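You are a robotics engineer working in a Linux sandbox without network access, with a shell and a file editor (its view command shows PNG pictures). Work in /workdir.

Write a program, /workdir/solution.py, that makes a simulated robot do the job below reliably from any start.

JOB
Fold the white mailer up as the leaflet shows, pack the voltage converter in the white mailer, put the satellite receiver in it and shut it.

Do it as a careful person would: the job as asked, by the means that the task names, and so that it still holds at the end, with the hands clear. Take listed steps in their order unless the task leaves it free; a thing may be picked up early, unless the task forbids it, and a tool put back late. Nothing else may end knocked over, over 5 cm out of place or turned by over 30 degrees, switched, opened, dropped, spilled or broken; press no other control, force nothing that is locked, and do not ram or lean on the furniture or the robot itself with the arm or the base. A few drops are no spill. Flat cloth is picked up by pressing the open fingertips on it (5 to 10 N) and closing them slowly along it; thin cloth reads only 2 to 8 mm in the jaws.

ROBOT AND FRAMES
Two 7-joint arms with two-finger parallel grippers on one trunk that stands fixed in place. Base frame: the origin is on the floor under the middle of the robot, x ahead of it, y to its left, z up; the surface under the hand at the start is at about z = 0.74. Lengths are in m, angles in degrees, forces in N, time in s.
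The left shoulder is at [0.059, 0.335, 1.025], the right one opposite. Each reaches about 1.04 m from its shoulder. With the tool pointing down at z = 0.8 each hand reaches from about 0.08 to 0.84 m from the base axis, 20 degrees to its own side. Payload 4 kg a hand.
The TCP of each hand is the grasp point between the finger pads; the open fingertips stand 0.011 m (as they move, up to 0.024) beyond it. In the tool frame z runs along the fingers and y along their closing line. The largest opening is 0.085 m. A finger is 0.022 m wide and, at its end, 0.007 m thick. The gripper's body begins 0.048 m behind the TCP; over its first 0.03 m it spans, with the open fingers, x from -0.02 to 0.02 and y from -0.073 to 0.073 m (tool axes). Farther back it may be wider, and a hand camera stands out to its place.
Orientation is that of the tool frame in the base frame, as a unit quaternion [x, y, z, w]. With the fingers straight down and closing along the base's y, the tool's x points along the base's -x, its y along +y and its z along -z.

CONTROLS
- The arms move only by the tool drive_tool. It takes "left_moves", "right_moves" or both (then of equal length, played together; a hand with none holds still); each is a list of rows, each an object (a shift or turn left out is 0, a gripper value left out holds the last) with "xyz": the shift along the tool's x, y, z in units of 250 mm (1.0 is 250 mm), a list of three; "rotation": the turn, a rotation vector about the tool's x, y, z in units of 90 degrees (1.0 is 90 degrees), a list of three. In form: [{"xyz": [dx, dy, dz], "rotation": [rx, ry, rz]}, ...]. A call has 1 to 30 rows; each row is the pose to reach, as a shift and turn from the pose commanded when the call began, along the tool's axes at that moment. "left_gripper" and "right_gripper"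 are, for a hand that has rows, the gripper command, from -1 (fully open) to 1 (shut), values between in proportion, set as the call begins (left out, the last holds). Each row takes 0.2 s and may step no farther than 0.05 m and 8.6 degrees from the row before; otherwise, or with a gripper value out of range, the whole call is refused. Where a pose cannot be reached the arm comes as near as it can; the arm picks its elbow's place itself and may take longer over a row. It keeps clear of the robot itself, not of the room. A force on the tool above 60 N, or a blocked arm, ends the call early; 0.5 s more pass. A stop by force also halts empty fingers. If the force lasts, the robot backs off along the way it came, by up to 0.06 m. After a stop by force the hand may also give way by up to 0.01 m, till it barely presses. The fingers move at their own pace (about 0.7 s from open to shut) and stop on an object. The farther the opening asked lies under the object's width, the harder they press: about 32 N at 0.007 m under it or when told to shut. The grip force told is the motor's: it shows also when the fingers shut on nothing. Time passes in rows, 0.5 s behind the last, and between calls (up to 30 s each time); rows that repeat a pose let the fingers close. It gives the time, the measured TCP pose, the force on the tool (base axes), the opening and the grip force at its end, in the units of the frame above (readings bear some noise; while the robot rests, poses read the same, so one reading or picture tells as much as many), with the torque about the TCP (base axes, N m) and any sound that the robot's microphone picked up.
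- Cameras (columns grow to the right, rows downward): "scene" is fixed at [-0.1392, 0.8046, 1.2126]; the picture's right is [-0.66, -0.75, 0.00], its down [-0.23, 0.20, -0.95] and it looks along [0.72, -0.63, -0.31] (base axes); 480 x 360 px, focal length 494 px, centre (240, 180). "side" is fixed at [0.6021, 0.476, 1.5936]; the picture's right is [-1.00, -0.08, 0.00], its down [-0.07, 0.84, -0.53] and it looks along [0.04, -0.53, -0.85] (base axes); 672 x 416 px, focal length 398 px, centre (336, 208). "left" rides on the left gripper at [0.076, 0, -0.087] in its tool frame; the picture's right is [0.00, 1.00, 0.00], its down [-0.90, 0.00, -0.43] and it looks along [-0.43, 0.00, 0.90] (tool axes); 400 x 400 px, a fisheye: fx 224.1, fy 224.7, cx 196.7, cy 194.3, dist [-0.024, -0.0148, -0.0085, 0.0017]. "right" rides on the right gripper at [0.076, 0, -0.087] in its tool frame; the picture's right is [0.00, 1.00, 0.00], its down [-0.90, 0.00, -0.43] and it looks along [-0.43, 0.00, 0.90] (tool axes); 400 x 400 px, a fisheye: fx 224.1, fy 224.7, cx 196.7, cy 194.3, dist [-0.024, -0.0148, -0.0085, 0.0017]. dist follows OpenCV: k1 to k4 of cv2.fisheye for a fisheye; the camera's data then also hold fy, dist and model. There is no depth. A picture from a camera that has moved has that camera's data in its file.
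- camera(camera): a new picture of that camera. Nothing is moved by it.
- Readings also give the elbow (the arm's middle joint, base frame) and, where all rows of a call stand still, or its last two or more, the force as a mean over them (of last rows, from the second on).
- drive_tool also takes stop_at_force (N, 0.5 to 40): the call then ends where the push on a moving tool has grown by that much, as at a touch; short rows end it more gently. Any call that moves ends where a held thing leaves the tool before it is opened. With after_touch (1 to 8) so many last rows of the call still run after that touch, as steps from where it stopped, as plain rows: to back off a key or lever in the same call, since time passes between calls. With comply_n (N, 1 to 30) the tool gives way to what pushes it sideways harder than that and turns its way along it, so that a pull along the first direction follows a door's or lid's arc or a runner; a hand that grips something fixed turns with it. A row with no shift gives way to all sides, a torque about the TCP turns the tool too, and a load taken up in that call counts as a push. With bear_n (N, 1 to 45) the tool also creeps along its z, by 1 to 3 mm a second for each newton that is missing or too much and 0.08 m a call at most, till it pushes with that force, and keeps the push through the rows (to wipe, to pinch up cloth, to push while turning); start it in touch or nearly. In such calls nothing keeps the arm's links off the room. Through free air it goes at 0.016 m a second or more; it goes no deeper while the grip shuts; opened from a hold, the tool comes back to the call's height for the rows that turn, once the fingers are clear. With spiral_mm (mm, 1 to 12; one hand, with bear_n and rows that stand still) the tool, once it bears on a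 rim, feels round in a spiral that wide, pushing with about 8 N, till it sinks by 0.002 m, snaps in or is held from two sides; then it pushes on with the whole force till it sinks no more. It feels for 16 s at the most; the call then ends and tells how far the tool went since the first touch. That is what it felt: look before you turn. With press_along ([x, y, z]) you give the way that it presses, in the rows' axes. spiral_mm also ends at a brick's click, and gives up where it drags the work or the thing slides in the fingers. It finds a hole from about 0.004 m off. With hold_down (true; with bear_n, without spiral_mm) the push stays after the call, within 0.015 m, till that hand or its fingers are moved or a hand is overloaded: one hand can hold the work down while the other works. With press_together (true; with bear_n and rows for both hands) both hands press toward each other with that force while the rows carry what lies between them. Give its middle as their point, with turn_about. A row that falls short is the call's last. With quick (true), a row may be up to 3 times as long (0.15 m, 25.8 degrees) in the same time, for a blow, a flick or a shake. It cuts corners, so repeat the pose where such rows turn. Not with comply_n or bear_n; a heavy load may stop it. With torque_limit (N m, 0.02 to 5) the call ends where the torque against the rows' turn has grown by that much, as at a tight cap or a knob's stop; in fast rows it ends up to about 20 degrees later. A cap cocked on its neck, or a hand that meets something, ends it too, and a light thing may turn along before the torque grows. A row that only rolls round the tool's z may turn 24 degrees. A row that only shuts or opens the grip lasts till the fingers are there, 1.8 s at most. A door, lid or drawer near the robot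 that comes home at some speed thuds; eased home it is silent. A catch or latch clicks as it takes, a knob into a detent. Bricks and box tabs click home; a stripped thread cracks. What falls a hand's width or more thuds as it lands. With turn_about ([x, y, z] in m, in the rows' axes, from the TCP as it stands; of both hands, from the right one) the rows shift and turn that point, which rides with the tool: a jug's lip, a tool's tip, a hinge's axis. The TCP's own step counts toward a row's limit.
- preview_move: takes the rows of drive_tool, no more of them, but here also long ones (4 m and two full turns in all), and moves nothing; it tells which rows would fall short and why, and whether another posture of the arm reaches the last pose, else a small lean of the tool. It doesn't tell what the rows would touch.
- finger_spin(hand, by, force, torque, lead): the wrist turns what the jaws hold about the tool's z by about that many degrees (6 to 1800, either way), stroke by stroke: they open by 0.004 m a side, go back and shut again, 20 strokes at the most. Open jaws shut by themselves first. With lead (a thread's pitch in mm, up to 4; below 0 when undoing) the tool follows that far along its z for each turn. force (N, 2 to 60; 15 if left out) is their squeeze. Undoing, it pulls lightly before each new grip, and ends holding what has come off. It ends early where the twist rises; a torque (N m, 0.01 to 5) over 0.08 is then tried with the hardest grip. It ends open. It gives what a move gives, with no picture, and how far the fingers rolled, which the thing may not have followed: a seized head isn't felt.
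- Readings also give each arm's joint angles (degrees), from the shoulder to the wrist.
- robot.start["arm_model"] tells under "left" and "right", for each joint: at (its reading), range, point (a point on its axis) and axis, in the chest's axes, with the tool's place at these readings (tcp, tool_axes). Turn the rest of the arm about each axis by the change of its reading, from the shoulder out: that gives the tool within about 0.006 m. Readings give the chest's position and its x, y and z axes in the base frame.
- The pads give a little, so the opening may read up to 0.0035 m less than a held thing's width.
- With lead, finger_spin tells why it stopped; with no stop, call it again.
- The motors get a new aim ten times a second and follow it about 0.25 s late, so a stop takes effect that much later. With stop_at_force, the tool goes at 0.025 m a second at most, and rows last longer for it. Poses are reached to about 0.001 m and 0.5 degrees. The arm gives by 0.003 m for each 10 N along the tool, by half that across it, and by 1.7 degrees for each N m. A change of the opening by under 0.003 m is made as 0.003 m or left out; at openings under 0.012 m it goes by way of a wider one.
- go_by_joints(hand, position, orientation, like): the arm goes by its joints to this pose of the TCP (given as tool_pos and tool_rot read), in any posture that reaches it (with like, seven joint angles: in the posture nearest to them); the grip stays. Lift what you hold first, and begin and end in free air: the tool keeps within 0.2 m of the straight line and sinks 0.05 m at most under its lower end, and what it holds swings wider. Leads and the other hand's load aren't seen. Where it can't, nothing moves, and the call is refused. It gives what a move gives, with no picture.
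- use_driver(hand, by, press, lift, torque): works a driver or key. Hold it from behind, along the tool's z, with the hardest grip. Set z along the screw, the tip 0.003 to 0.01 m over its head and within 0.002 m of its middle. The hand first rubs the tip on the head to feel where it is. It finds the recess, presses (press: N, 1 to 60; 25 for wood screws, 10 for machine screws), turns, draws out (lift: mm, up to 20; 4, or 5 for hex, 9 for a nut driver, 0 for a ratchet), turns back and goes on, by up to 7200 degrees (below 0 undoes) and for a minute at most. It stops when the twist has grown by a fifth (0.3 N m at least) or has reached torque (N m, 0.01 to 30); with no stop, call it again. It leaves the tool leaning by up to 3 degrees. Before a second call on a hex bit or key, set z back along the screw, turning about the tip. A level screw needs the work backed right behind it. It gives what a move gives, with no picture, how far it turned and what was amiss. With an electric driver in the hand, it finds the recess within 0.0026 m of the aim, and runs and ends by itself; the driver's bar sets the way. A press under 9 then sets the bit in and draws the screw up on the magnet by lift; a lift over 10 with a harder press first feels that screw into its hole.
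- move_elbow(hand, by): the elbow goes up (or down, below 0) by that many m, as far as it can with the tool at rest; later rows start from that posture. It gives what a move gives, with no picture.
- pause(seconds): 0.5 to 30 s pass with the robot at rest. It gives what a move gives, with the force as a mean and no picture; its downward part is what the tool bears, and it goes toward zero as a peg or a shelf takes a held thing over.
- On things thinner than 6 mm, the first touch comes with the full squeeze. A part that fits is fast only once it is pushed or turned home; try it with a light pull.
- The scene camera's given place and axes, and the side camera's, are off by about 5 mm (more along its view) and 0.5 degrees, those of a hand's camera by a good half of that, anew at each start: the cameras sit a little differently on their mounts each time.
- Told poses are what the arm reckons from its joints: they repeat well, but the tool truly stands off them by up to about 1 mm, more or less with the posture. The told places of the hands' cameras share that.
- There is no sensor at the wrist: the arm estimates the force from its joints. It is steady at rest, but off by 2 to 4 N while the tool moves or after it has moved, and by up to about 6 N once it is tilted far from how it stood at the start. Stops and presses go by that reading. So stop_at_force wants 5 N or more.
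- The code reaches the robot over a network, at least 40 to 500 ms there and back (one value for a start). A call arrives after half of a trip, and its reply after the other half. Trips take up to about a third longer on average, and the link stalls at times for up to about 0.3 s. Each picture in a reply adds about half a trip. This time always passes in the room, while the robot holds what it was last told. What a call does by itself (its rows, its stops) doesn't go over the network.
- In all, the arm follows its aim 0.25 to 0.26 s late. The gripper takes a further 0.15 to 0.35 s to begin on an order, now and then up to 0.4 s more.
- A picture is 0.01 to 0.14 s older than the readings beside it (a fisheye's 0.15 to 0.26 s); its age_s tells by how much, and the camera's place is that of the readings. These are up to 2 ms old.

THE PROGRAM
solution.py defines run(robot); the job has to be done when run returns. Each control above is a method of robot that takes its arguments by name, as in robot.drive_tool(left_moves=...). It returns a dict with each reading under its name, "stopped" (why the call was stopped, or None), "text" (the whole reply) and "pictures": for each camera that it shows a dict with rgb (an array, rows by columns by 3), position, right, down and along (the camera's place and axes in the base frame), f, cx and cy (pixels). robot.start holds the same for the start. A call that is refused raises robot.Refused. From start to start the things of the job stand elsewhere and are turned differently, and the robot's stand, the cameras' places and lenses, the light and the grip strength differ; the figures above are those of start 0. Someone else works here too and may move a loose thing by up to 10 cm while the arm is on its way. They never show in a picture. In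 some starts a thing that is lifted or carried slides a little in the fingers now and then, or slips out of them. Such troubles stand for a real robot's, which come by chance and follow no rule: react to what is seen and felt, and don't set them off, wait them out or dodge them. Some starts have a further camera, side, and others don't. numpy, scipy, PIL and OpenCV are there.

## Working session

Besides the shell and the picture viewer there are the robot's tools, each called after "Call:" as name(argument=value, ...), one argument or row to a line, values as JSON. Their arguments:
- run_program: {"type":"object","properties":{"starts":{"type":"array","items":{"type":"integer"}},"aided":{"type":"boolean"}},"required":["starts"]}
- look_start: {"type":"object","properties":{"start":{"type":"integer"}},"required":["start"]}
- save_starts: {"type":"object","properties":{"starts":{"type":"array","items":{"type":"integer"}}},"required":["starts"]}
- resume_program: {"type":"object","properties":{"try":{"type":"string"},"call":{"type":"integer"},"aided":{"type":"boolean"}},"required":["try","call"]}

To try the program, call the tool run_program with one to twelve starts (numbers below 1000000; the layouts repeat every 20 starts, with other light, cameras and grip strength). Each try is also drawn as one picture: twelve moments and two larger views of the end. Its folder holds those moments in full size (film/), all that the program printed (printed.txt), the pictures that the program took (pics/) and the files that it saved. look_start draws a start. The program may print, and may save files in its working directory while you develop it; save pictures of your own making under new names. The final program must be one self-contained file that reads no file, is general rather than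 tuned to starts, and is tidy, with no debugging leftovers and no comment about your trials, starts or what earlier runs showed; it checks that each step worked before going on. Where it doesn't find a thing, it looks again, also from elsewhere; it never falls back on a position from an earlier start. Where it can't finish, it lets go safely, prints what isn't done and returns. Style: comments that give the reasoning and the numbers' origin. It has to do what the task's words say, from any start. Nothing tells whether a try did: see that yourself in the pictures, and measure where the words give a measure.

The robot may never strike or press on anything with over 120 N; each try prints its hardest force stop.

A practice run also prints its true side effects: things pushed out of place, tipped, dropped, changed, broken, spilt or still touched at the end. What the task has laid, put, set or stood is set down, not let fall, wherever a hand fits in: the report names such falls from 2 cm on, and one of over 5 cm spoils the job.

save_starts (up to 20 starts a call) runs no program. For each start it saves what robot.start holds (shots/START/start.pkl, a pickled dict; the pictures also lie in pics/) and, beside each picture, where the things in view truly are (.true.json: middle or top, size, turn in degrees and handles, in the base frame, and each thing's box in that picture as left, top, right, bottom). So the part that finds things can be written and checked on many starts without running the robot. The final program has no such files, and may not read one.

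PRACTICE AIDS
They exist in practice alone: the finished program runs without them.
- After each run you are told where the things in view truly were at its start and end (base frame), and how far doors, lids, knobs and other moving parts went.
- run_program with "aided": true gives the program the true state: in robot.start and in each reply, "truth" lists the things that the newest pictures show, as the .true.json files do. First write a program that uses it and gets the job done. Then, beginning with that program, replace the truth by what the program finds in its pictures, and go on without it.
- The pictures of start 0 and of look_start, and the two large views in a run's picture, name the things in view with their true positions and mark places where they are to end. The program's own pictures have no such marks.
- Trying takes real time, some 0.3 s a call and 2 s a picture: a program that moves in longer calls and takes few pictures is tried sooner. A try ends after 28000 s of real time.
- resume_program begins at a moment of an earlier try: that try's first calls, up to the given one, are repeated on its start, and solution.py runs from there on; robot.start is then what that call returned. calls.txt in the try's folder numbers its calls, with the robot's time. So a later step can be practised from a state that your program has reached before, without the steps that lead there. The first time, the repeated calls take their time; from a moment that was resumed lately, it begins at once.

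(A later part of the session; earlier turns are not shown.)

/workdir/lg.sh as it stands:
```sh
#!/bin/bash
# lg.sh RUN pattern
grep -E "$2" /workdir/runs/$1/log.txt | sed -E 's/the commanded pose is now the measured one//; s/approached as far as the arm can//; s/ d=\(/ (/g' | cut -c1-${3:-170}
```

Call:
run_program(
  starts=[40,41,45,49,51,52,54,55,56,43],
  aided=true,
)

```text
start 40: the program ran to its end; ended at 424 s after 235 calls; force stops 0; side effects: none; picture: runs/070_start40/film.png
truly, at the start (base frame, m): white mailer middle [0.619, 0.128, 0.741], turned -125.0 degrees; voltage converter middle [0.763, -0.26, 0.761], turned 34.0 degrees; white mailer inside top [0.622, 0.126, 0.743], turned -125.0 degrees; satellite receiver middle [0.711, -0.183, 0.761], turned 34.0 degrees; white mailer front wall middle [0.55, 0.176, 0.741], turned to 0.0 degrees (shut 90.0, open 0.0); white mailer right front ear middle [0.486, 0.082, 0.741], turned to -0.0 degrees (shut 90.0, open 0.0); white mailer left front ear middle [0.616, 0.269, 0.741], turned to -0.0 degrees (shut 90.0, open 0.0); white mailer right outer wall middle [0.548, 0.026, 0.741], turned to -0.0 degrees (shut 90.0, open 0.0); white mailer right wall top middle [0.529, -0.001, 0.741], turned to 0.0 degrees (shut 90.0, open 0.0); white mailer left outer wall middle [0.69, 0.23, 0.741], turned to -0.0 degrees (shut 90.0, open 0.0); white mailer back wall middle [0.689, 0.08, 0.741], turned to -0.0 degrees (shut 90.0, open 0.0); white mailer right inner wall middle [0.51, -0.029, 0.741], turned to 0.0 degrees (shut 90.0, open 0.0); white mailer left wall top middle [0.709, 0.258, 0.741], turned to 0.0 degrees (shut 90.0, open 0.0); white mailer right back ear middle [0.623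, -0.012, 0.741], turned to 0.0 degrees (shut 90.0, open 0.0); white mailer left back ear middle [0.752, 0.174, 0.741], turned to 0.0 degrees (shut 90.0, open 0.0); white mailer left inner wall middle [0.728, 0.285, 0.741], turned to 0.0 degrees (shut 90.0, open 0.0)
truly, at the end (base frame, m): white mailer middle [-0.272, 0.351, 0.079], turned 112.0 degrees; voltage converter middle [0.763, -0.26, 0.761], turned 34.0 degrees; white mailer inside top [-0.271, 0.352, 0.074], turned 112.0 degrees; satellite receiver middle [0.453, 0.011, 0.749], turned 158.0 degrees; small work board middle [0.737, -0.222, 0.746], turned 34.0 degrees
truly, parts that move: white mailer front wall turns from 90 (shut) to 0 (open) degrees: 0 at the start, 0 to 133 on the way, 90.6 at the end; white mailer right front ear turns from 90 (shut) to 0 (open) degrees: -0 at the start, -0 to 169 on the way, 89.5 at the end; white mailer left front ear turns from 90 (shut) to 0 (open) degrees: -0 at the start, -0 to 169.8 on the way, 89.5 at the end; white mailer right outer wall turns from 90 (shut) to 0 (open) degrees: -0 at the start, -0 to 90.4 on the way, 89.6 at the end; white mailer right wall top turns from 90 (shut) to 0 (open) degrees: 0 at the start, 0 to 99.4 on the way, 83 at the end; white mailer left outer wall turns from 90 (shut) to 0 (open) degrees: -0 at the start, -0 to 90 on the way, 89.6 at the end; white mailer back wall turns from 90 (shut) to 0 (open) degrees: -0 at the start, -0 to 90 on the way, 90 at the end; white mailer right inner wall turns from 90 (shut) to 0 (open) degrees: 0 at the start, 0 to 110.4 on the way, 96.3 at the end

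start 41: the program ran to its end; ended at 603 s after 284 calls; force stops 0; side effects: none; picture: runs/070_start41/film.png
truly, at the start (base frame, m): white mailer middle [0.512, 0.056, 0.741], turned -76.0 degrees; voltage converter middle [0.772, -0.283, 0.761], turned 105.0 degrees; white mailer inside top [0.516, 0.057, 0.743], turned -76.0 degrees; satellite receiver middle [0.682, -0.307, 0.761], turned 105.0 degrees; white mailer front wall middle [0.431, 0.036, 0.741], turned to 0.0 degrees (shut 90.0, open 0.0); white mailer left front ear middle [0.405, 0.147, 0.741], turned to -0.0 degrees (shut 90.0, open 0.0); white mailer right inner wall middle [0.558, -0.13, 0.741], turned to 0.0 degrees (shut 90.0, open 0.0); white mailer left outer wall middle [0.483, 0.176, 0.741], turned to -0.0 degrees (shut 90.0, open 0.0); white mailer left wall top middle [0.475, 0.209, 0.741], turned to 0.0 degrees (shut 90.0, open 0.0); white mailer right wall top middle [0.55, -0.097, 0.741], turned to 0.0 degrees (shut 90.0, open 0.0); white mailer back wall middle [0.595, 0.076, 0.741], turned to -0.0 degrees (shut 90.0, open 0.0); white mailer left back ear middle [0.566, 0.186, 0.741], turned to 0.0 degrees (shut 90.0, open 0.0); white mailer left inner wall middle [0.467, 0.242, 0.741], turned to 0.0 degrees (shut 90.0, open 0.0); small work board middle [0.727, -0.295, 0.746], turned 105.0 degrees; white mailer right front ear middle [0.459, -0.074, 0.741], turned to -0.0 degrees (shut 90.0, open 0.0); white mailer right outer wall middle [0.542, -0.064, 0.741], turned to -0.0 degrees (shut 90.0, open 0.0)
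truly, at the end (base frame, m): white mailer middle [0.465, 0.14, 0.741], turned -90.0 degrees; voltage converter middle [0.469, 0.177, 0.752], turned 180.0 degrees; white mailer inside top [0.469, 0.14, 0.743], turned -90.0 degrees; satellite receiver middle [0.467, 0.103, 0.752], turned 180.0 degrees; white mailer tuck flap middle [0.484, 0.14, 0.92], turned to 54.0 degrees (shut 90.0, open 0.0); white mailer right lid wing middle [0.491, 0.059, 0.853], turned to 93.6 degrees (shut 90.0, open 0.0); white mailer left lid wing middle [0.491, 0.22, 0.853], turned to 93.3 degrees (shut 90.0, open 0.0); white mailer lid middle [0.513, 0.14, 0.855], turned to 6.1 degrees (shut 90.0, open 0.0); white mailer right wall top middle [0.465, 0.05, 0.803], turned to 88.4 degrees (shut 90.0, open 0.0); white mailer left wall top middle [0.465, 0.23, 0.803], turned to 88.7 degrees (shut 90.0, open 0.0); white mailer right outer wall middle [0.465, 0.046, 0.772], turned to 89.5 degrees (shut 90.0, open 0.0); white mailer right back ear middle [0.495, 0.05, 0.771], turned to 89.5 degrees (shut 90.0, open 0.0); white mailer right inner wall middle [0.465, 0.053, 0.773], turned to 90.9 degrees (shut 90.0, open 0.0); white mailer left outer wall middle [0.465, 0.233, 0.772], turned to 89.5 degrees (shut 90.0, open 0.0); white mailer left back ear middle [0.495, 0.23, 0.771], turned to 89.5 degrees (shut 90.0, open 0.0); white mailer left inner wall middle [0.465, 0.226, 0.773], turned to 90.6 degrees (shut 90.0, open 0.0)
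truly, parts that move: white mailer front wall turns from 90 (shut) to 0 (open) degrees: 0 at the start, 0 to 133.2 on the way, 89.6 at the end; white mailer left front ear turns from 90 (shut) to 0 (open) degrees: -0 at the start, -0 to 170.8 on the way, 89.5 at the end; white mailer right inner wall turns from 90 (shut) to 0 (open) degrees: 0 at the start, 0 to 108.1 on the way, 90.9 at the end; white mailer left outer wall turns from 90 (shut) to 0 (open) degrees: -0 at the start, -0 to 90 on the way, 89.5 at the end; white mailer left wall top turns from 90 (shut) to 0 (open) degrees: 0 at the start, -0.5 to 98.2 on the way, 88.7 at the end; white mailer right wall top turns from 90 (shut) to 0 (open) degrees: 0 at the start, 0 to 99.1 on the way, 88.4 at the end; white mailer back wall turns from 90 (shut) to 0 (open) degrees: -0 at the start, -0 to 90.2 on the way, 90.2 at the end; white mailer left back ear turns from 90 (shut) to 0 (open) degrees: 0 at the start, -1.4 to 168.5 on the way, 89.5 at the end

start 45: the program ran to its end; ended at 427 s after 241 calls; force stops 1, the hardest at 72 N; side effects: none; picture: runs/070_start45/film.png
truly, at the start (base frame, m): white mailer middle [0.464, 0.137, 0.741], turned -36.0 degrees; voltage converter middle [0.644, -0.366, 0.761], turned -16.0 degrees; white mailer inside top [0.467, 0.14, 0.743], turned -36.0 degrees; satellite receiver middle [0.67, -0.276, 0.761], turned -16.0 degrees; white mailer back wall middle [0.514, 0.205, 0.741], turned to -0.0 degrees (shut 90.0, open 0.0); white mailer lid middle [0.563, 0.272, 0.741], turned to -0.0 degrees (shut 90.0, open 0.0); white mailer left back ear middle [0.422, 0.271, 0.741], turned to 0.0 degrees (shut 90.0, open 0.0); white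 mailer right back ear middle [0.605, 0.136, 0.741], turned to 0.0 degrees (shut 90.0, open 0.0); white mailer left lid wing middle [0.479, 0.334, 0.741], turned to 0.0 degrees (shut 90.0, open 0.0); white mailer right lid wing middle [0.648, 0.21, 0.741], turned to 0.0 degrees (shut 90.0, open 0.0); white mailer left outer wall middle [0.364, 0.21, 0.741], turned to -0.0 degrees (shut 90.0, open 0.0); white mailer right outer wall middle [0.564, 0.063, 0.741], turned to -0.0 degrees (shut 90.0, open 0.0); white mailer front wall middle [0.414, 0.069, 0.741], turned to 0.0 degrees (shut 90.0, open 0.0); white mailer left wall top middle [0.337, 0.23, 0.741], turned to -0.0 degrees (shut 90.0, open 0.0); white mailer tuck flap middle [0.61, 0.335, 0.741], turned to -0.0 degrees (shut 90.0, open 0.0); white mailer right wall top middle [0.592, 0.043, 0.741], turned to 0.0 degrees (shut 90.0, open 0.0)
truly, at the end (base frame, m): white mailer middle [0.486, 0.177, 0.741], turned -87.0 degrees; voltage converter middle [0.644, -0.366, 0.761], turned -16.0 degrees; white mailer inside top [0.49, 0.177, 0.743], turned -87.0 degrees; satellite receiver middle [0.67, -0.276, 0.761], turned -16.0 degrees; white mailer tuck flap middle [0.64, 0.186, 0.906], turned to -0.0 degrees (shut 90.0, open 0.0); white mailer lid middle [0.599, 0.184, 0.839], turned to -0.7 degrees (shut 90.0, open 0.0); white mailer right lid wing middle [0.605, 0.079, 0.839], turned to 1.3 degrees (shut 90.0, open 0.0); white mailer left lid wing middle [0.593, 0.288, 0.839], turned to 0.0 degrees (shut 90.0, open 0.0); white mailer right inner wall middle [0.496, 0.016, 0.79], turned to 52.1 degrees (shut 90.0, open 0.0); white mailer left back ear middle [0.529, 0.272, 0.779], turned to 85.1 degrees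 (shut 90.0, open 0.0); white mailer right back ear middle [0.54, 0.088, 0.779], turned to 84.5 degrees (shut 90.0, open 0.0); white mailer back wall middle [0.556, 0.181, 0.768], turned to 59.2 degrees (shut 90.0, open 0.0); white mailer right wall top middle [0.495, 0.022, 0.758], turned to 17.9 degrees (shut 90.0, open 0.0); white mailer left front ear middle [0.438, 0.266, 0.778], turned to 85.4 degrees (shut 90.0, open 0.0); white mailer right front ear middle [0.448, 0.083, 0.778], turned to 85.9 degrees (shut 90.0, open 0.0); white mailer front wall middle [0.421, 0.173, 0.769], turned to 67.2 degrees (shut 90.0, open 0.0)
truly, parts that move: white mailer back wall turns from 90 (shut) to 0 (open) degrees: -0 at the start, -0 to 94.5 on the way, 59.2 at the end; white mailer lid turns from 90 (shut) to 0 (open) degrees: -0 at the start, -1.1 to 14.3 on the way, -0.7 at the end; white mailer left back ear turns from 90 (shut) to 0 (open) degrees: 0 at the start, -2.3 to 167.9 on the way, 85.1 at the end; white mailer right back ear turns from 90 (shut) to 0 (open) degrees: 0 at the start, -1.1 to 167.7 on the way, 84.5 at the end; white mailer left lid wing turns from 90 (shut) to 0 (open) degrees: 0 at the start, 0 to 0 on the way, 0 at the end; white mailer right lid wing turns from 90 (shut) to 0 (open) degrees: 0 at the start, 0 to 7.9 on the way, 1.3 at the end; white mailer left outer wall turns from 90 (shut) to 0 (open) degrees: -0 at the start, -0 to 0.1 on the way, 0 at the end; white mailer right outer wall turns from 90 (shut) to 0 (open) degrees: -0 at the start, -0.1 to 101.7 on the way, 14.3 at the end

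start 49: the program ran to its end; ended at 579 s after 311 calls; force stops 0; side effects: none; picture: runs/070_start49/film.png
truly, at the start (base frame, m): white mailer middle [0.614, 0.058, 0.741], turned -94.0 degrees; voltage converter middle [0.677, -0.231, 0.761], turned -120.0 degrees; white mailer inside top [0.618, 0.057, 0.743], turned -94.0 degrees; satellite receiver middle [0.758, -0.278, 0.761], turned -120.0 degrees; white mailer left front ear middle [0.539, 0.177, 0.741], turned to -0.0 degrees (shut 90.0, open 0.0); white mailer left outer wall middle [0.623, 0.181, 0.741], turned to -0.0 degrees (shut 90.0, open 0.0); white mailer front wall middle [0.53, 0.063, 0.741], turned to 0.0 degrees (shut 90.0, open 0.0); white mailer left wall top middle [0.625, 0.215, 0.741], turned to 0.0 degrees (shut 90.0, open 0.0); white mailer left inner wall middle [0.627, 0.248, 0.741], turned to 0.0 degrees (shut 90.0, open 0.0); white mailer left back ear middle [0.705, 0.165, 0.741], turned to 0.0 degrees (shut 90.0, open 0.0); white mailer back wall middle [0.698, 0.052, 0.741], turned to -0.0 degrees (shut 90.0, open 0.0); white mailer right front ear middle [0.523, -0.05, 0.741], turned to -0.0 degrees (shut 90.0, open 0.0); white mailer right outer wall middle [0.605, -0.066, 0.741], turned to -0.0 degrees (shut 90.0, open 0.0); white mailer right inner wall middle [0.601, -0.133, 0.741], turned to 0.0 degrees (shut 90.0, open 0.0); white mailer right wall top middle [0.603, -0.1, 0.741], turned to 0.0 degrees (shut 90.0, open 0.0); white mailer left lid wing middle [0.789, 0.15, 0.741], turned to 0.0 degrees (shut 90.0, open 0.0)
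truly, at the end (base frame, m): white mailer middle [0.485, 0.071, 0.741], turned -89.0 degrees; voltage converter middle [0.489, 0.112, 0.752], turned 0.0 degrees; white mailer inside top [0.489, 0.071, 0.743], turned -89.0 degrees; satellite receiver middle [0.487, 0.046, 0.752], turned 1.0 degrees; white mailer left lid wing middle [0.488, 0.152, 0.833], turned to 92.2 degrees (shut 90.0, open 0.0); white mailer right lid wing middle [0.491, -0.01, 0.833], turned to 92.4 degrees (shut 90.0, open 0.0); white mailer tuck flap middle [0.452, 0.071, 0.887], turned to 60.5 degrees (shut 90.0, open 0.0); white mailer left wall top middle [0.484, 0.161, 0.803], turned to 85.1 degrees (shut 90.0, open 0.0); white mailer right wall top middle [0.486, -0.019, 0.803], turned to 87.3 degrees (shut 90.0, open 0.0); white mailer lid middle [0.508, 0.072, 0.846], turned to 33.2 degrees (shut 90.0, open 0.0); white mailer left back ear middle [0.513, 0.162, 0.77], turned to 89.5 degrees (shut 90.0, open 0.0); white mailer left outer wall middle [0.484, 0.165, 0.772], turned to 89.6 degrees (shut 90.0, open 0.0); white mailer right back ear middle [0.516, -0.018, 0.77], turned to 89.5 degrees (shut 90.0, open 0.0); white mailer left inner wall middle [0.484, 0.158, 0.773], turned to 94.2 degrees (shut 90.0, open 0.0); white mailer right outer wall middle [0.486, -0.022, 0.772], turned to 89.6 degrees (shut 90.0, open 0.0); white mailer right inner wall middle [0.486, -0.015, 0.773], turned to 92.0 degrees (shut 90.0, open 0.0)
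truly, parts that move: white mailer left front ear turns from 90 (shut) to 0 (open) degrees: -0 at the start, -0 to 171.6 on the way, 89.5 at the end; white mailer left outer wall turns from 90 (shut) to 0 (open) degrees: -0 at the start, -0 to 90.4 on the way, 89.6 at the end; white mailer front wall turns from 90 (shut) to 0 (open) degrees: 0 at the start, 0 to 134 on the way, 90 at the end; white mailer left wall top turns from 90 (shut) to 0 (open) degrees: 0 at the start, -0.4 to 99.2 on the way, 85.1 at the end; white mailer left inner wall turns from 90 (shut) to 0 (open) degrees: 0 at the start, 0 to 110.2 on the way, 94.2 at the end; white mailer left back ear turns from 90 (shut) to 0 (open) degrees: 0 at the start, -1.3 to 167.8 on the way, 89.5 at the end; white mailer back wall turns from 90 (shut) to 0 (open) degrees: -0 at the start, -0 to 91.3 on the way, 91.2 at the end; white mailer right front ear turns from 90 (shut) to 0 (open) degrees: -0 at the start, -0 to 172 on the way, 89.5 at the end

start 51: the program ran to its end; ended at 594 s after 294 calls; force stops 0; side effects: none; picture: runs/070_start51/film.png
truly, at the start (base frame, m): white mailer middle [0.379, 0.042, 0.741], turned -94.0 degrees; voltage converter middle [0.43, -0.269, 0.761], turned -129.0 degrees; white mailer inside top [0.383, 0.041, 0.743], turned -94.0 degrees; satellite receiver middle [0.503, -0.328, 0.761], turned -129.0 degrees; white mailer left lid wing middle [0.553, 0.135, 0.741], turned to 0.0 degrees (shut 90.0, open 0.0); white mailer left back ear middle [0.469, 0.149, 0.741], turned to 0.0 degrees (shut 90.0, open 0.0); small work board middle [0.467, -0.298, 0.746], turned -129.0 degrees; white mailer lid middle [0.546, 0.03, 0.741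], turned to -0.0 degrees (shut 90.0, open 0.0); white mailer back wall middle [0.463, 0.036, 0.741], turned to -0.0 degrees (shut 90.0, open 0.0); white mailer left outer wall middle [0.387, 0.165, 0.741], turned to -0.0 degrees (shut 90.0, open 0.0); white mailer left wall top middle [0.389, 0.199, 0.741], turned to 0.0 degrees (shut 90.0, open 0.0); white mailer left inner wall middle [0.392, 0.232, 0.741], turned to 0.0 degrees (shut 90.0, open 0.0); white mailer tuck flap middle [0.625, 0.025, 0.741], turned to -0.0 degrees (shut 90.0, open 0.0); white mailer left front ear middle [0.303, 0.161, 0.741], turned to -0.0 degrees (shut 90.0, open 0.0); white mailer right lid wing middle [0.539, -0.074, 0.741], turned to 0.0 degrees (shut 90.0, open 0.0); white mailer right inner wall middle [0.366, -0.149, 0.741], turned to 0.0 degrees (shut 90.0, open 0.0)
truly, at the end (base frame, m): white mailer middle [0.458, 0.07, 0.741], turned -90.0 degrees; voltage converter middle [0.46, 0.105, 0.752], turned -1.0 degrees; white mailer inside top [0.462, 0.07, 0.743], turned -90.0 degrees; satellite receiver middle [0.455, 0.039, 0.752], turned -1.0 degrees; white mailer right wall top middle [0.459, -0.021, 0.803], turned to 88.8 degrees (shut 90.0, open 0.0); white mailer left wall top middle [0.458, 0.16, 0.803], turned to 88.1 degrees (shut 90.0, open 0.0); white mailer lid middle [0.459, 0.07, 0.8], turned to 91.3 degrees (shut 90.0, open 0.0); white mailer right lid wing middle [0.46, -0.012, 0.778], turned to 92.2 degrees (shut 90.0, open 0.0); white mailer left lid wing middle [0.459, 0.151, 0.778], turned to 92.2 degrees (shut 90.0, open 0.0); white mailer right back ear middle [0.488, -0.021, 0.77], turned to 89.5 degrees (shut 90.0, open 0.0); white mailer left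 back ear middle [0.488, 0.16, 0.77], turned to 89.5 degrees (shut 90.0, open 0.0); white mailer right inner wall middle [0.459, -0.017, 0.773], turned to 90.6 degrees (shut 90.0, open 0.0); white mailer right outer wall middle [0.459, -0.024, 0.772], turned to 89.5 degrees (shut 90.0, open 0.0); white mailer left inner wall middle [0.458, 0.156, 0.773], turned to 91.2 degrees (shut 90.0, open 0.0); white mailer left outer wall middle [0.458, 0.163, 0.772], turned to 89.5 degrees (shut 90.0, open 0.0); white mailer right front ear middle [0.428, -0.021, 0.771], turned to 89.5 degrees (shut 90.0, open 0.0)
truly, parts that move: white mailer left lid wing turns from 90 (shut) to 0 (open) degrees: 0 at the start, 0 to 172 on the way, 92.2 at the end; white mailer left back ear turns from 90 (shut) to 0 (open) degrees: 0 at the start, -2 to 166.8 on the way, 89.5 at the end; white mailer lid turns from 90 (shut) to 0 (open) degrees: -0 at the start, -5.4 to 91.3 on the way, 91.3 at the end; white mailer back wall turns from 90 (shut) to 0 (open) degrees: -0 at the start, -0 to 94.9 on the way, 91.2 at the end; white mailer left outer wall turns from 90 (shut) to 0 (open) degrees: -0 at the start, -0.3 to 90 on the way, 89.5 at the end; white mailer left wall top turns from 90 (shut) to 0 (open) degrees: 0 at the start, -0.5 to 99 on the way, 88.1 at the end; white mailer left inner wall turns from 90 (shut) to 0 (open) degrees: 0 at the start, 0 to 108 on the way, 91.2 at the end; white mailer tuck flap turns from 90 (shut) to 0 (open) degrees: -0 at the start, -0 to 116.9 on the way, 88.2 at the end

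start 52: the program ran to its end; ended at 580 s after 283 calls; force stops 0; side effects: none; picture: runs/070_start52/film.png
truly, at the start (base frame, m): white mailer middle [0.423, 0.003, 0.741], turned -70.0 degrees; voltage converter middle [0.638, -0.275, 0.761], turned 116.0 degrees; white mailer inside top [0.427, 0.004, 0.743], turned -70.0 degrees; satellite receiver middle [0.553, -0.316, 0.761], turned 116.0 degrees; white mailer lid middle [0.581, 0.059, 0.741], turned to -0.0 degrees (shut 90.0, open 0.0); white mailer left lid wing middle [0.546, 0.157, 0.741], turned to 0.0 degrees (shut 90.0, open 0.0); white mailer back wall middle [0.503, 0.031, 0.741], turned to -0.0 degrees (shut 90.0, open 0.0); white mailer left back ear middle [0.464, 0.138, 0.741], turned to 0.0 degrees (shut 90.0, open 0.0); white mailer tuck flap middle [0.656, 0.085, 0.741], turned to -0.0 degrees (shut 90.0, open 0.0); white mailer left outer wall middle [0.382, 0.119, 0.741], turned to -0.0 degrees (shut 90.0, open 0.0); white mailer right lid wing middle [0.617, -0.039, 0.741], turned to 0.0 degrees (shut 90.0, open 0.0); white mailer right back ear middle [0.54, -0.077, 0.741], turned to 0.0 degrees (shut 90.0, open 0.0); white mailer left wall top middle [0.37, 0.151, 0.741], turned to 0.0 degrees (shut 90.0, open 0.0); small work board middle [0.596, -0.296, 0.746], turned 116.0 degrees; white mailer left inner wall middle [0.359, 0.183, 0.741], turned to 0.0 degrees (shut 90.0, open 0.0); white mailer right outer wall middle [0.465, -0.114, 0.741], turned to -0.0 degrees (shut 90.0, open 0.0)
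truly, at the end (base frame, m): white mailer middle [0.458, 0.071, 0.741], turned -91.0 degrees; voltage converter middle [0.459, 0.107, 0.752], turned 180.0 degrees; white mailer inside top [0.462, 0.071, 0.743], turned -91.0 degrees; satellite receiver middle [0.459, 0.042, 0.752], turned 178.0 degrees; white mailer right wall top middle [0.457, -0.019, 0.803], turned to 83.9 degrees (shut 90.0, open 0.0); white mailer left wall top middle [0.459, 0.161, 0.803], turned to 84.5 degrees (shut 90.0, open 0.0); white mailer lid middle [0.458, 0.071, 0.8], turned to 91.3 degrees (shut 90.0, open 0.0); white mailer right lid wing middle [0.458, -0.01, 0.778], turned to 92.1 degrees (shut 90.0, open 0.0); white mailer left lid wing middle [0.46, 0.152, 0.778], turned to 91.5 degrees (shut 90.0, open 0.0); white mailer right back ear middle [0.486, -0.02, 0.77], turned to 89.5 degrees (shut 90.0, open 0.0); white mailer left back ear middle [0.489, 0.16, 0.77], turned to 89.5 degrees (shut 90.0, open 0.0); white mailer right inner wall middle [0.457, -0.016, 0.773], turned to 95.4 degrees (shut 90.0, open 0.0); white mailer right outer wall middle [0.457, -0.023, 0.772], turned to 89.6 degrees (shut 90.0, open 0.0); white mailer left inner wall middle [0.459, 0.157, 0.773], turned to 94.8 degrees (shut 90.0, open 0.0); white mailer left outer wall middle [0.459, 0.164, 0.772], turned to 89.6 degrees (shut 90.0, open 0.0); white mailer right front ear middle [0.426, -0.019, 0.771], turned to 89.5 degrees (shut 90.0, open 0.0)
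truly, parts that move: white mailer lid turns from 90 (shut) to 0 (open) degrees: -0 at the start, -4.9 to 91.3 on the way, 91.3 at the end; white mailer left lid wing turns from 90 (shut) to 0 (open) degrees: 0 at the start, 0 to 172 on the way, 91.5 at the end; white mailer back wall turns from 90 (shut) to 0 (open) degrees: -0 at the start, -0 to 94.5 on the way, 91.2 at the end; white mailer left back ear turns from 90 (shut) to 0 (open) degrees: 0 at the start, -1.9 to 167.1 on the way, 89.5 at the end; white mailer tuck flap turns from 90 (shut) to 0 (open) degrees: -0 at the start, -0 to 118.2 on the way, 88.2 at the end; white mailer left outer wall turns from 90 (shut) to 0 (open) degrees: -0 at the start, -0.1 to 90.4 on the way, 89.6 at the end; white mailer right lid wing turns from 90 (shut) to 0 (open) degrees: 0 at the start, 0 to 172 on the way, 92.1 at the end; white mailer right back ear turns from 90 (shut) to 0 (open) degrees: 0 at the start, -1.2 to 170.3 on the way, 89.5 at the end

start 54: the program ran to its end; ended at 684 s after 296 calls; force stops 0; side effects: none; picture: runs/070_start54/film.png
truly, at the start (base frame, m): white mailer middle [0.352, 0.044, 0.741], turned -126.0 degrees; voltage converter middle [0.43, -0.382, 0.761], turned 1.0 degrees; white mailer inside top [0.355, 0.042, 0.743], turned -126.0 degrees; satellite receiver middle [0.427, -0.288, 0.761], turned 1.0 degrees; white mailer left back ear middle [0.486, 0.087, 0.741], turned to 0.0 degrees (shut 90.0, open 0.0); white mailer left lid wing middle [0.549, 0.029, 0.741], turned to 0.0 degrees (shut 90.0, open 0.0); white mailer left wall top middle [0.445, 0.172, 0.741], turned to 0.0 degrees (shut 90.0, open 0.0); white mailer left outer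 wall middle [0.425, 0.144, 0.741], turned to -0.0 degrees (shut 90.0, open 0.0); white mailer left inner wall middle [0.465, 0.198, 0.741], turned to 0.0 degrees (shut 90.0, open 0.0); mailer leaflet middle [0.78, 0.049, 0.873], turned -90.0 degrees; white mailer back wall middle [0.42, -0.006, 0.741], turned to -0.0 degrees (shut 90.0, open 0.0); white mailer lid middle [0.487, -0.055, 0.741], turned to -0.0 degrees (shut 90.0, open 0.0); white mailer tuck flap middle [0.551, -0.102, 0.741], turned to -0.0 degrees (shut 90.0, open 0.0); small work board middle [0.428, -0.335, 0.746], turned 1.0 degrees; white mailer left front ear middle [0.352, 0.185, 0.741], turned to -0.0 degrees (shut 90.0, open 0.0); white mailer right lid wing middle [0.425, -0.139, 0.741], turned to 0.0 degrees (shut 90.0, open 0.0)
truly, at the end (base frame, m): white mailer middle [0.457, 0.071, 0.741], turned -90.0 degrees; voltage converter middle [0.462, 0.108, 0.752], turned -180.0 degrees; white mailer inside top [0.461, 0.071, 0.743], turned -90.0 degrees; satellite receiver middle [0.461, 0.043, 0.752], turned 179.0 degrees; white mailer right wall top middle [0.458, -0.02, 0.803], turned to 78.1 degrees (shut 90.0, open 0.0); white mailer left wall top middle [0.457, 0.161, 0.803], turned to 85.7 degrees (shut 90.0, open 0.0); white mailer lid middle [0.457, 0.071, 0.8], turned to 91.3 degrees (shut 90.0, open 0.0); white mailer right lid wing middle [0.459, -0.01, 0.778], turned to 92.8 degrees (shut 90.0, open 0.0); white mailer left lid wing middle [0.458, 0.151, 0.778], turned to 92.8 degrees (shut 90.0, open 0.0); white mailer right back ear middle [0.487, -0.019, 0.77], turned to 89.5 degrees (shut 90.0, open 0.0); white mailer left back ear middle [0.486, 0.161, 0.77], turned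 to 89.5 degrees (shut 90.0, open 0.0); white mailer right inner wall middle [0.458, -0.016, 0.774], turned to 101.1 degrees (shut 90.0, open 0.0); white mailer right outer wall middle [0.458, -0.023, 0.772], turned to 89.7 degrees (shut 90.0, open 0.0); white mailer left inner wall middle [0.457, 0.157, 0.773], turned to 93.6 degrees (shut 90.0, open 0.0); white mailer left outer wall middle [0.457, 0.164, 0.772], turned to 89.6 degrees (shut 90.0, open 0.0); white mailer right front ear middle [0.427, -0.02, 0.771], turned to 89.5 degrees (shut 90.0, open 0.0)
truly, parts that move: white mailer left back ear turns from 90 (shut) to 0 (open) degrees: 0 at the start, -2 to 168.4 on the way, 89.5 at the end; white mailer left lid wing turns from 90 (shut) to 0 (open) degrees: 0 at the start, -0.7 to 172 on the way, 92.8 at the end; white mailer left wall top turns from 90 (shut) to 0 (open) degrees: 0 at the start, -0.6 to 99.3 on the way, 85.7 at the end; white mailer left outer wall turns from 90 (shut) to 0 (open) degrees: -0 at the start, -0 to 90.4 on the way, 89.6 at the end; white mailer left inner wall turns from 90 (shut) to 0 (open) degrees: 0 at the start, 0 to 98.8 on the way, 93.6 at the end; white mailer back wall turns from 90 (shut) to 0 (open) degrees: -0 at the start, -0 to 94.5 on the way, 91.2 at the end; white mailer lid turns from 90 (shut) to 0 (open) degrees: -0 at the start, -6.3 to 91.3 on the way, 91.3 at the end; white mailer tuck flap turns from 90 (shut) to 0 (open) degrees: -0 at the start, -0 to 121.6 on the way, 88.3 at the end

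start 55: the program ran to its end; ended at 582 s after 282 calls; force stops 0; side effects: none; picture: runs/070_start55/film.png
truly, at the start (base frame, m): white mailer middle [0.376, 0.112, 0.741], turned -67.0 degrees; voltage converter middle [0.342, -0.322, 0.761], turned -79.0 degrees; white mailer inside top [0.379, 0.113, 0.743], turned -67.0 degrees; satellite receiver middle [0.434, -0.304, 0.761], turned -79.0 degrees; white mailer back wall middle [0.453, 0.145, 0.741], turned to -0.0 degrees (shut 90.0, open 0.0); white mailer right back ear middle [0.497, 0.04, 0.741], turned to 0.0 degrees (shut 90.0, open 0.0); white mailer lid middle [0.529, 0.178, 0.741], turned to -0.0 degrees (shut 90.0, open 0.0); white mailer right outer wall middle [0.425, -0.002, 0.741], turned to -0.0 degrees (shut 90.0, open 0.0); small work board middle [0.388, -0.313, 0.746], turned -79.0 degrees; white mailer right lid wing middle [0.571, 0.083, 0.741], turned to 0.0 degrees (shut 90.0, open 0.0); white mailer right wall top middle [0.438, -0.033, 0.741], turned to 0.0 degrees (shut 90.0, open 0.0); white mailer left back ear middle [0.407, 0.249, 0.741], turned to 0.0 degrees (shut 90.0, open 0.0); white mailer front wall middle [0.298, 0.078, 0.741], turned to 0.0 degrees (shut 90.0, open 0.0); white mailer left outer wall middle [0.326, 0.226, 0.741], turned to -0.0 degrees (shut 90.0, open 0.0); white mailer right front ear middle [0.344, -0.026, 0.741], turned to -0.0 degrees (shut 90.0, open 0.0); white mailer left lid wing middle [0.488, 0.274, 0.741], turned to 0.0 degrees (shut 90.0, open 0.0)
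truly, at the end (base frame, m): white mailer middle [0.453, 0.069, 0.741], turned -91.0 degrees; voltage converter middle [0.459, 0.104, 0.752], turned -1.0 degrees; white mailer inside top [0.457, 0.069, 0.743], turned -91.0 degrees; satellite receiver middle [0.455, 0.039, 0.752], turned -2.0 degrees; white mailer right wall top middle [0.452, -0.021, 0.803], turned to 86.1 degrees (shut 90.0, open 0.0); white mailer left wall top middle [0.454, 0.16, 0.803], turned to 87.5 degrees (shut 90.0, open 0.0); white mailer lid middle [0.454, 0.069, 0.8], turned to 91.3 degrees (shut 90.0, open 0.0); white mailer right lid wing middle [0.453, -0.012, 0.778], turned to 92.9 degrees (shut 90.0, open 0.0); white mailer left lid wing middle [0.455, 0.15, 0.778], turned to 92.5 degrees (shut 90.0, open 0.0); white mailer right back ear middle [0.482, -0.021, 0.77], turned to 89.5 degrees (shut 90.0, open 0.0); white mailer left back ear middle [0.484, 0.159, 0.77], turned to 89.5 degrees (shut 90.0, open 0.0); white mailer right inner wall middle [0.452, -0.017, 0.773], turned to 93.2 degrees (shut 90.0, open 0.0); white mailer right outer wall middle [0.452, -0.024, 0.772], turned to 89.6 degrees (shut 90.0, open 0.0); white mailer left inner wall middle [0.454, 0.156, 0.773], turned to 91.8 degrees (shut 90.0, open 0.0); white mailer left outer wall middle [0.454, 0.163, 0.772], turned to 89.6 degrees (shut 90.0, open 0.0); white mailer right front ear middle [0.421, -0.02, 0.771], turned to 89.5 degrees (shut 90.0, open 0.0)
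truly, parts that move: white mailer back wall turns from 90 (shut) to 0 (open) degrees: -0 at the start, -0 to 94.9 on the way, 91.2 at the end; white mailer right back ear turns from 90 (shut) to 0 (open) degrees: 0 at the start, -1.1 to 167.5 on the way, 89.5 at the end; white mailer lid turns from 90 (shut) to 0 (open) degrees: -0 at the start, -6.5 to 91.3 on the way, 91.3 at the end; white mailer right outer wall turns from 90 (shut) to 0 (open) degrees: -0 at the start, -0 to 100.5 on the way, 89.6 at the end; white mailer right lid wing turns from 90 (shut) to 0 (open) degrees: 0 at the start, 0 to 172 on the way, 92.9 at the end; white mailer right wall top turns from 90 (shut) to 0 (open) degrees: 0 at the start, 0 to 99.1 on the way, 86.1 at the end; white mailer left back ear turns from 90 (shut) to 0 (open) degrees: 0 at the start, -2.4 to 168.5 on the way, 89.5 at the end; white mailer front wall turns from 90 (shut) to 0 (open) degrees: 0 at the start, 0 to 134.3 on the way, 89.2 at the end

start 56: the program ran to its end; ended at 606 s after 296 calls; force stops 0; side effects: none; picture: runs/070_start56/film.png
truly, at the start (base frame, m): white mailer middle [0.529, 0.061, 0.741], turned -129.0 degrees; voltage converter middle [0.687, -0.228, 0.761], turned -106.0 degrees; white mailer inside top [0.532, 0.059, 0.743], turned -129.0 degrees; satellite receiver middle [0.777, -0.254, 0.761], turned -106.0 degrees; white mailer front wall middle [0.464, 0.114, 0.741], turned to 0.0 degrees (shut 90.0, open 0.0); white mailer right front ear middle [0.393, 0.024, 0.741], turned to -0.0 degrees (shut 90.0, open 0.0); white mailer right outer wall middle [0.452, -0.036, 0.741], turned to -0.0 degrees (shut 90.0, open 0.0); white mailer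 left front ear middle [0.536, 0.202, 0.741], turned to -0.0 degrees (shut 90.0, open 0.0); white mailer right lid wing middle [0.595, -0.125, 0.741], turned to 0.0 degrees (shut 90.0, open 0.0); white mailer right wall top middle [0.431, -0.062, 0.741], turned to 0.0 degrees (shut 90.0, open 0.0); white mailer right back ear middle [0.523, -0.08, 0.741], turned to 0.0 degrees (shut 90.0, open 0.0); white mailer right inner wall middle [0.41, -0.088, 0.741], turned to 0.0 degrees (shut 90.0, open 0.0); white mailer back wall middle [0.595, 0.008, 0.741], turned to -0.0 degrees (shut 90.0, open 0.0); white mailer left outer wall middle [0.607, 0.158, 0.741], turned to -0.0 degrees (shut 90.0, open 0.0); white mailer left wall top middle [0.628, 0.184, 0.741], turned to 0.0 degrees (shut 90.0, open 0.0); white mailer left back ear middle [0.665, 0.098, 0.741], turned to 0.0 degrees (shut 90.0, open 0.0)
truly, at the end (base frame, m): white mailer middle [0.485, 0.07, 0.741], turned -90.0 degrees; voltage converter middle [0.485, 0.105, 0.752], turned 1.0 degrees; white mailer inside top [0.489, 0.07, 0.743], turned -90.0 degrees; satellite receiver middle [0.777, -0.254, 0.761], turned -106.0 degrees; white mailer left wall top middle [0.485, 0.16, 0.803], turned to 83.1 degrees (shut 90.0, open 0.0); white mailer right wall top middle [0.486, -0.02, 0.803], turned to 83.1 degrees (shut 90.0, open 0.0); white mailer lid middle [0.486, 0.07, 0.8], turned to 91.3 degrees (shut 90.0, open 0.0); white mailer left lid wing middle [0.486, 0.151, 0.778], turned to 92.2 degrees (shut 90.0, open 0.0); white mailer right lid wing middle [0.487, -0.011, 0.778], turned to 92.2 degrees (shut 90.0, open 0.0); white mailer left back ear middle [0.515, 0.16, 0.77], turned to 89.5 degrees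 (shut 90.0, open 0.0); white mailer right back ear middle [0.515, -0.02, 0.77], turned to 89.5 degrees (shut 90.0, open 0.0); white mailer left inner wall middle [0.485, 0.156, 0.773], turned to 96.2 degrees (shut 90.0, open 0.0); white mailer left outer wall middle [0.485, 0.163, 0.772], turned to 89.6 degrees (shut 90.0, open 0.0); white mailer right inner wall middle [0.486, -0.016, 0.773], turned to 96.2 degrees (shut 90.0, open 0.0); white mailer right outer wall middle [0.486, -0.024, 0.772], turned to 89.6 degrees (shut 90.0, open 0.0); white mailer left front ear middle [0.455, 0.16, 0.771], turned to 89.5 degrees (shut 90.0, open 0.0)
truly, parts that move: white mailer front wall turns from 90 (shut) to 0 (open) degrees: 0 at the start, 0 to 132 on the way, 89.2 at the end; white mailer right front ear turns from 90 (shut) to 0 (open) degrees: -0 at the start, -0 to 169.6 on the way, 89.5 at the end; white mailer right outer wall turns from 90 (shut) to 0 (open) degrees: -0 at the start, -0 to 101.4 on the way, 89.6 at the end; white mailer left front ear turns from 90 (shut) to 0 (open) degrees: -0 at the start, -0 to 170.2 on the way, 89.5 at the end; white mailer right lid wing turns from 90 (shut) to 0 (open) degrees: 0 at the start, 0 to 171.8 on the way, 92.2 at the end; white mailer right wall top turns from 90 (shut) to 0 (open) degrees: 0 at the start, 0 to 98.1 on the way, 83.1 at the end; white mailer right back ear turns from 90 (shut) to 0 (open) degrees: 0 at the start, -1.1 to 168.3 on the way, 89.5 at the end; white mailer right inner wall turns from 90 (shut) to 0 (open) degrees: 0 at the start, 0 to 108.3 on the way, 96.2 at the end

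start 43: the program ran to its end; ended at 580 s after 287 calls; force stops 0; side effects: none; picture: runs/070_start43/film.png
truly, at the start (base frame, m): white mailer middle [0.4, 0.043, 0.741], turned -96.0 degrees; voltage converter middle [0.489, -0.274, 0.761], turned 149.0 degrees; white mailer inside top [0.404, 0.043, 0.743], turned -96.0 degrees; satellite receiver middle [0.441, -0.355, 0.761], turned 149.0 degrees; white mailer left lid wing middle [0.577, 0.131, 0.741], turned to 0.0 degrees (shut 90.0, open 0.0); white mailer left back ear middle [0.494, 0.148, 0.741], turned to 0.0 degrees (shut 90.0, open 0.0); white mailer lid middle [0.567, 0.027, 0.741], turned to -0.0 degrees (shut 90.0, open 0.0); white mailer back wall middle [0.484, 0.035, 0.741], turned to -0.0 degrees (shut 90.0, open 0.0); white mailer left outer wall middle [0.412, 0.167, 0.741], turned to -0.0 degrees (shut 90.0, open 0.0); white mailer tuck flap middle [0.645, 0.019, 0.741], turned to -0.0 degrees (shut 90.0, open 0.0); small work board middle [0.465, -0.314, 0.746], turned 149.0 degrees; white mailer left wall top middle [0.415, 0.2, 0.741], turned to 0.0 degrees (shut 90.0, open 0.0); white mailer left inner wall middle [0.418, 0.233, 0.741], turned to 0.0 degrees (shut 90.0, open 0.0); white mailer right lid wing middle [0.557, -0.077, 0.741], turned to 0.0 degrees (shut 90.0, open 0.0); white mailer right back ear middle [0.472, -0.078, 0.741], turned to 0.0 degrees (shut 90.0, open 0.0); white mailer left front ear middle [0.328, 0.164, 0.741], turned to -0.0 degrees (shut 90.0, open 0.0)
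truly, at the end (base frame, m): white mailer middle [0.459, 0.069, 0.741], turned -90.0 degrees; voltage converter middle [0.461, 0.107, 0.752], turned -180.0 degrees; white mailer inside top [0.463, 0.069, 0.743], turned -90.0 degrees; satellite receiver middle [0.458, 0.041, 0.752], turned -179.0 degrees; white mailer left wall top middle [0.459, 0.159, 0.803], turned to 87.8 degrees (shut 90.0, open 0.0); white mailer right wall top middle [0.458, -0.021, 0.803], turned to 86.2 degrees (shut 90.0, open 0.0); white mailer lid middle [0.459, 0.069, 0.8], turned to 91.3 degrees (shut 90.0, open 0.0); white mailer left lid wing middle [0.46, 0.15, 0.778], turned to 92.7 degrees (shut 90.0, open 0.0); white mailer right lid wing middle [0.459, -0.012, 0.778], turned to 92.4 degrees (shut 90.0, open 0.0); white mailer right back ear middle [0.488, -0.021, 0.77], turned to 89.5 degrees (shut 90.0, open 0.0); white mailer left back ear middle [0.488, 0.159, 0.77], turned to 89.5 degrees (shut 90.0, open 0.0); white mailer right inner wall middle [0.458, -0.017, 0.773], turned to 93.2 degrees (shut 90.0, open 0.0); white mailer left inner wall middle [0.459, 0.155, 0.773], turned to 91.5 degrees (shut 90.0, open 0.0); white mailer left outer wall middle [0.459, 0.163, 0.772], turned to 89.5 degrees (shut 90.0, open 0.0); white mailer right outer wall middle [0.458, -0.024, 0.772], turned to 89.6 degrees (shut 90.0, open 0.0); white mailer left front ear middle [0.428, 0.159, 0.771], turned to 89.5 degrees (shut 90.0, open 0.0)
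truly, parts that move: white mailer left lid wing turns from 90 (shut) to 0 (open) degrees: 0 at the start, 0 to 172 on the way, 92.7 at the end; white mailer left back ear turns from 90 (shut) to 0 (open) degrees: 0 at the start, -1.4 to 166.9 on the way, 89.5 at the end; white mailer lid turns from 90 (shut) to 0 (open) degrees: -0 at the start, -2.6 to 91.3 on the way, 91.3 at the end; white mailer back wall turns from 90 (shut) to 0 (open) degrees: -0 at the start, -0 to 91.3 on the way, 91.2 at the end; white mailer left outer wall turns from 90 (shut) to 0 (open) degrees: -0 at the start, -0 to 90.4 on the way, 89.5 at the end; white mailer tuck flap turns from 90 (shut) to 0 (open) degrees: -0 at the start, -0 to 115.6 on the way, 88.2 at the end; white mailer left wall top turns from 90 (shut) to 0 (open) degrees: 0 at the start, -0.5 to 99.3 on the way, 87.8 at the end; white mailer left inner wall turns from 90 (shut) to 0 (open) degrees: 0 at the start, 0 to 109.2 on the way, 91.5 at the end
```

```bash
cd /workdir; ./lg.sh 070_start40 "." 190 | awk '/== pack the volt/{p=1} p' | head -40; echo; ./lg.sh 070_start56 "." 190 | awk '/== pack the sat/{p=1} /== fold in the left wing/{p=0} p' | head -30
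```

```text
[188/42] 365s == pack the voltage converter (-0.4,-0.7,-0.0) 
  > [192] right hand out of reach, : row 8 (row 8: joint 4 at its end (1 is at the shoulder); short by 0.019 m and 7.0 degrees) [18.4, 32.0, -6.6, 69.9, 3.7, 78.2, 150.5] [8.0, 75.2, 58.4, 2
  OFF [192] right 18.3 mm 7.2 deg
  > [193] right hand out of reach, : row 1 (row 1: joint 4 at its end (1 is at the shoulder); short by 0.017 m and 6.0 degrees) [18.4, 32.0, -6.6, 69.9, 3.7, 78.2, 150.5] [7.8, 75.4, 58.3, 2
[194/44] 373s device e=(-1,-0,21,0) (-0.3,-0.7,-0.0) 
  > [195] right hand out of reach, : row 2 (row 2: joint 4 at its end (1 is at the shoulder); short by 0.011 m and 0.0 degrees) [18.4, 32.0, -6.6, 69.9, 3.7, 78.2, 150.5] [8.5, 77.8, 59.2, 1
[196/44] 377s felt 61.0 R(295.1,241.3,63.0) F(0,0,-1) w74.0 o-1 (-0.3,-0.7,-0.0) 
[196/44] 377s UPSET a finger came down on the voltage converter (-0.3,-0.7,-0.0) 
  > [197] right hand out of reach, : row 4 (row 4: joint 4 at its end (1 is at the shoulder); short by 0.01 m and 0.0 degrees) [18.4, 32.0, -6.6, 69.9, 3.7, 78.2, 150.5] [8.6, 76.0, 58.9, 2.
  OFF [198] right 87.6 mm 6.7 deg
[201/46] 384s look 228 (-0.4,-0.9,-0.1) before (-0.4,-0.7,-0.0) 
[201/46] 384s contrast [0.038 0.04 ] (-0.4,-0.9,-0.1) 
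[201/46] 384s == pack the satellite receiver (-0.4,-0.9,-0.1) 
[206/48] 395s device e=(-1,-1,21,-0) (-0.2,-0.9,-0.1) 
  STOP [208] stopped in row 8 (right hand): the force on the tool changed by as much as was asked; the commanded pose now lies on the row's line, as far along as the tool go [-0.1, -0.9, 0.7
[208/48] 399s felt 11.4 R(212.7,214.1,13.4) F(-0,-2,2) w70.0 o1 (-0.4,-0.9,-0.1) 
[210/48] 402s gripped R(212.6,214.1,14.5) F(-0,-1,2) w48.0 o1 (-0.4,-0.9,-0.1) 
  MOVED [212] white mailer [0.494 0.03  0.741] -> [0.463, 0.045, 0.741] -113.0 hands [0.5496, 0.1296, 1.0089] [0.4765, -0.16, 0.812]
[212/48] 406s carried e=(0,4,55,0) R(189.6,-14.6,48.2) F(-0,-1,-1) w48.0 o1 (-15.1,-32.0,-22.5) 
  MOVED [216] white mailer [0.463 0.045 0.741] -> [0.216, 0.352, 0.544] 65.0 hands [0.5281, 0.2671, 0.9634] [0.452, 0.0161, 0.7731]
[216/50] 411s set e=(34,3,16,-1) R(35.2,3.7,12.4) F(-1,-2,0) w48.0 o-1 (-186.6,-292.7,177.1) tilt156
  MOVED [217] white mailer [0.216 0.352 0.544] -> [-0.272, 0.351, 0.079] 112.0 hands [0.5281, 0.2671, 0.9634] [0.452, 0.0163, 0.7736]
  > [217] heard: thud, thud
[222/52] 418s look 0 (-7.5,-796.8,-135.9) before (-7.5,-796.8,-135.9) tilt121
[225/54] 420s look 24 (727.6,-21.6,-46.9) before (-7.5,-796.8,-135.9) tilt121
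[228/56] 421s look 16 (727.0,-20.9,-46.8) before (-7.5,-796.8,-135.9) tilt121
[231/58] 423s look 8 (725.9,-47.1,-48.6) before (-7.5,-796.8,-135.9) tilt121
[234/60] 424s look 16 (727.0,-20.6,-46.8) before (-7.5,-796.8,-135.9) tilt121
Stopped: the mailer is not to be seen. Not done: pack the satellite receiver, fold in the left wing, fold in the right wing, fold the tuck flap, shut the lid.
[234/60] 424s END (-7.5,-796.8,-135.9) tilt121

[212/48] 440s == pack the satellite receiver (-0.8,1.5,0.2) 
  > [218] right hand out of reach, : row 5 (row 5: joint 4 at its end (1 is at the shoulder); short by 0.031 m and 12.0 degrees) [4.9, 34.2, -32.2, 71.4, 17.7, 79.1, 138.9] [7.9, 74.3, 6.9, 
  OFF [218] right 31.0 mm 11.7 deg
  > [219] right hand out of reach, : row 1 (row 1: joint 4 at its end (1 is at the shoulder); short by 0.009 m and 3.0 degrees) [4.9, 34.2, -32.2, 71.4, 17.7, 79.1, 138.9] [8.0, 75.3, 7.3, 1
[220/51] 452s device e=(1,-2,21,-0) (-0.8,1.2,0.1) 
  STOP [222] stopped in row 8 (right hand): the force on the tool changed by as much as was asked; the commanded pose now lies on the row's line, as far along as the tool go [-0.2, 0.3, -0.2
[222/51] 457s felt 27.5 R(278.2,274.1,29.5) F(-1,-1,2) w70.4 o-0 (-0.8,1.2,0.1) 
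[222/51] 457s UPSET a finger came down on the satellite receiver (-0.8,1.2,0.1) 
  > [223] right hand out of reach, : row 6 (row 6: joint 4 at its end (1 is at the shoulder); short by 0.02 m and 0.0 degrees) [4.9, 34.2, -32.2, 71.4, 17.7, 79.1, 138.9] [10.4, 75.2, 9.8, 1
  OFF [224] right 108.4 mm 0.4 deg
[227/53] 465s look 265 (-0.5,1.2,0.3) before (-0.5,-5.9,-3.2) BW=90
[227/53] 465s contrast [0.042 0.046] (-0.5,1.2,0.3) 
```

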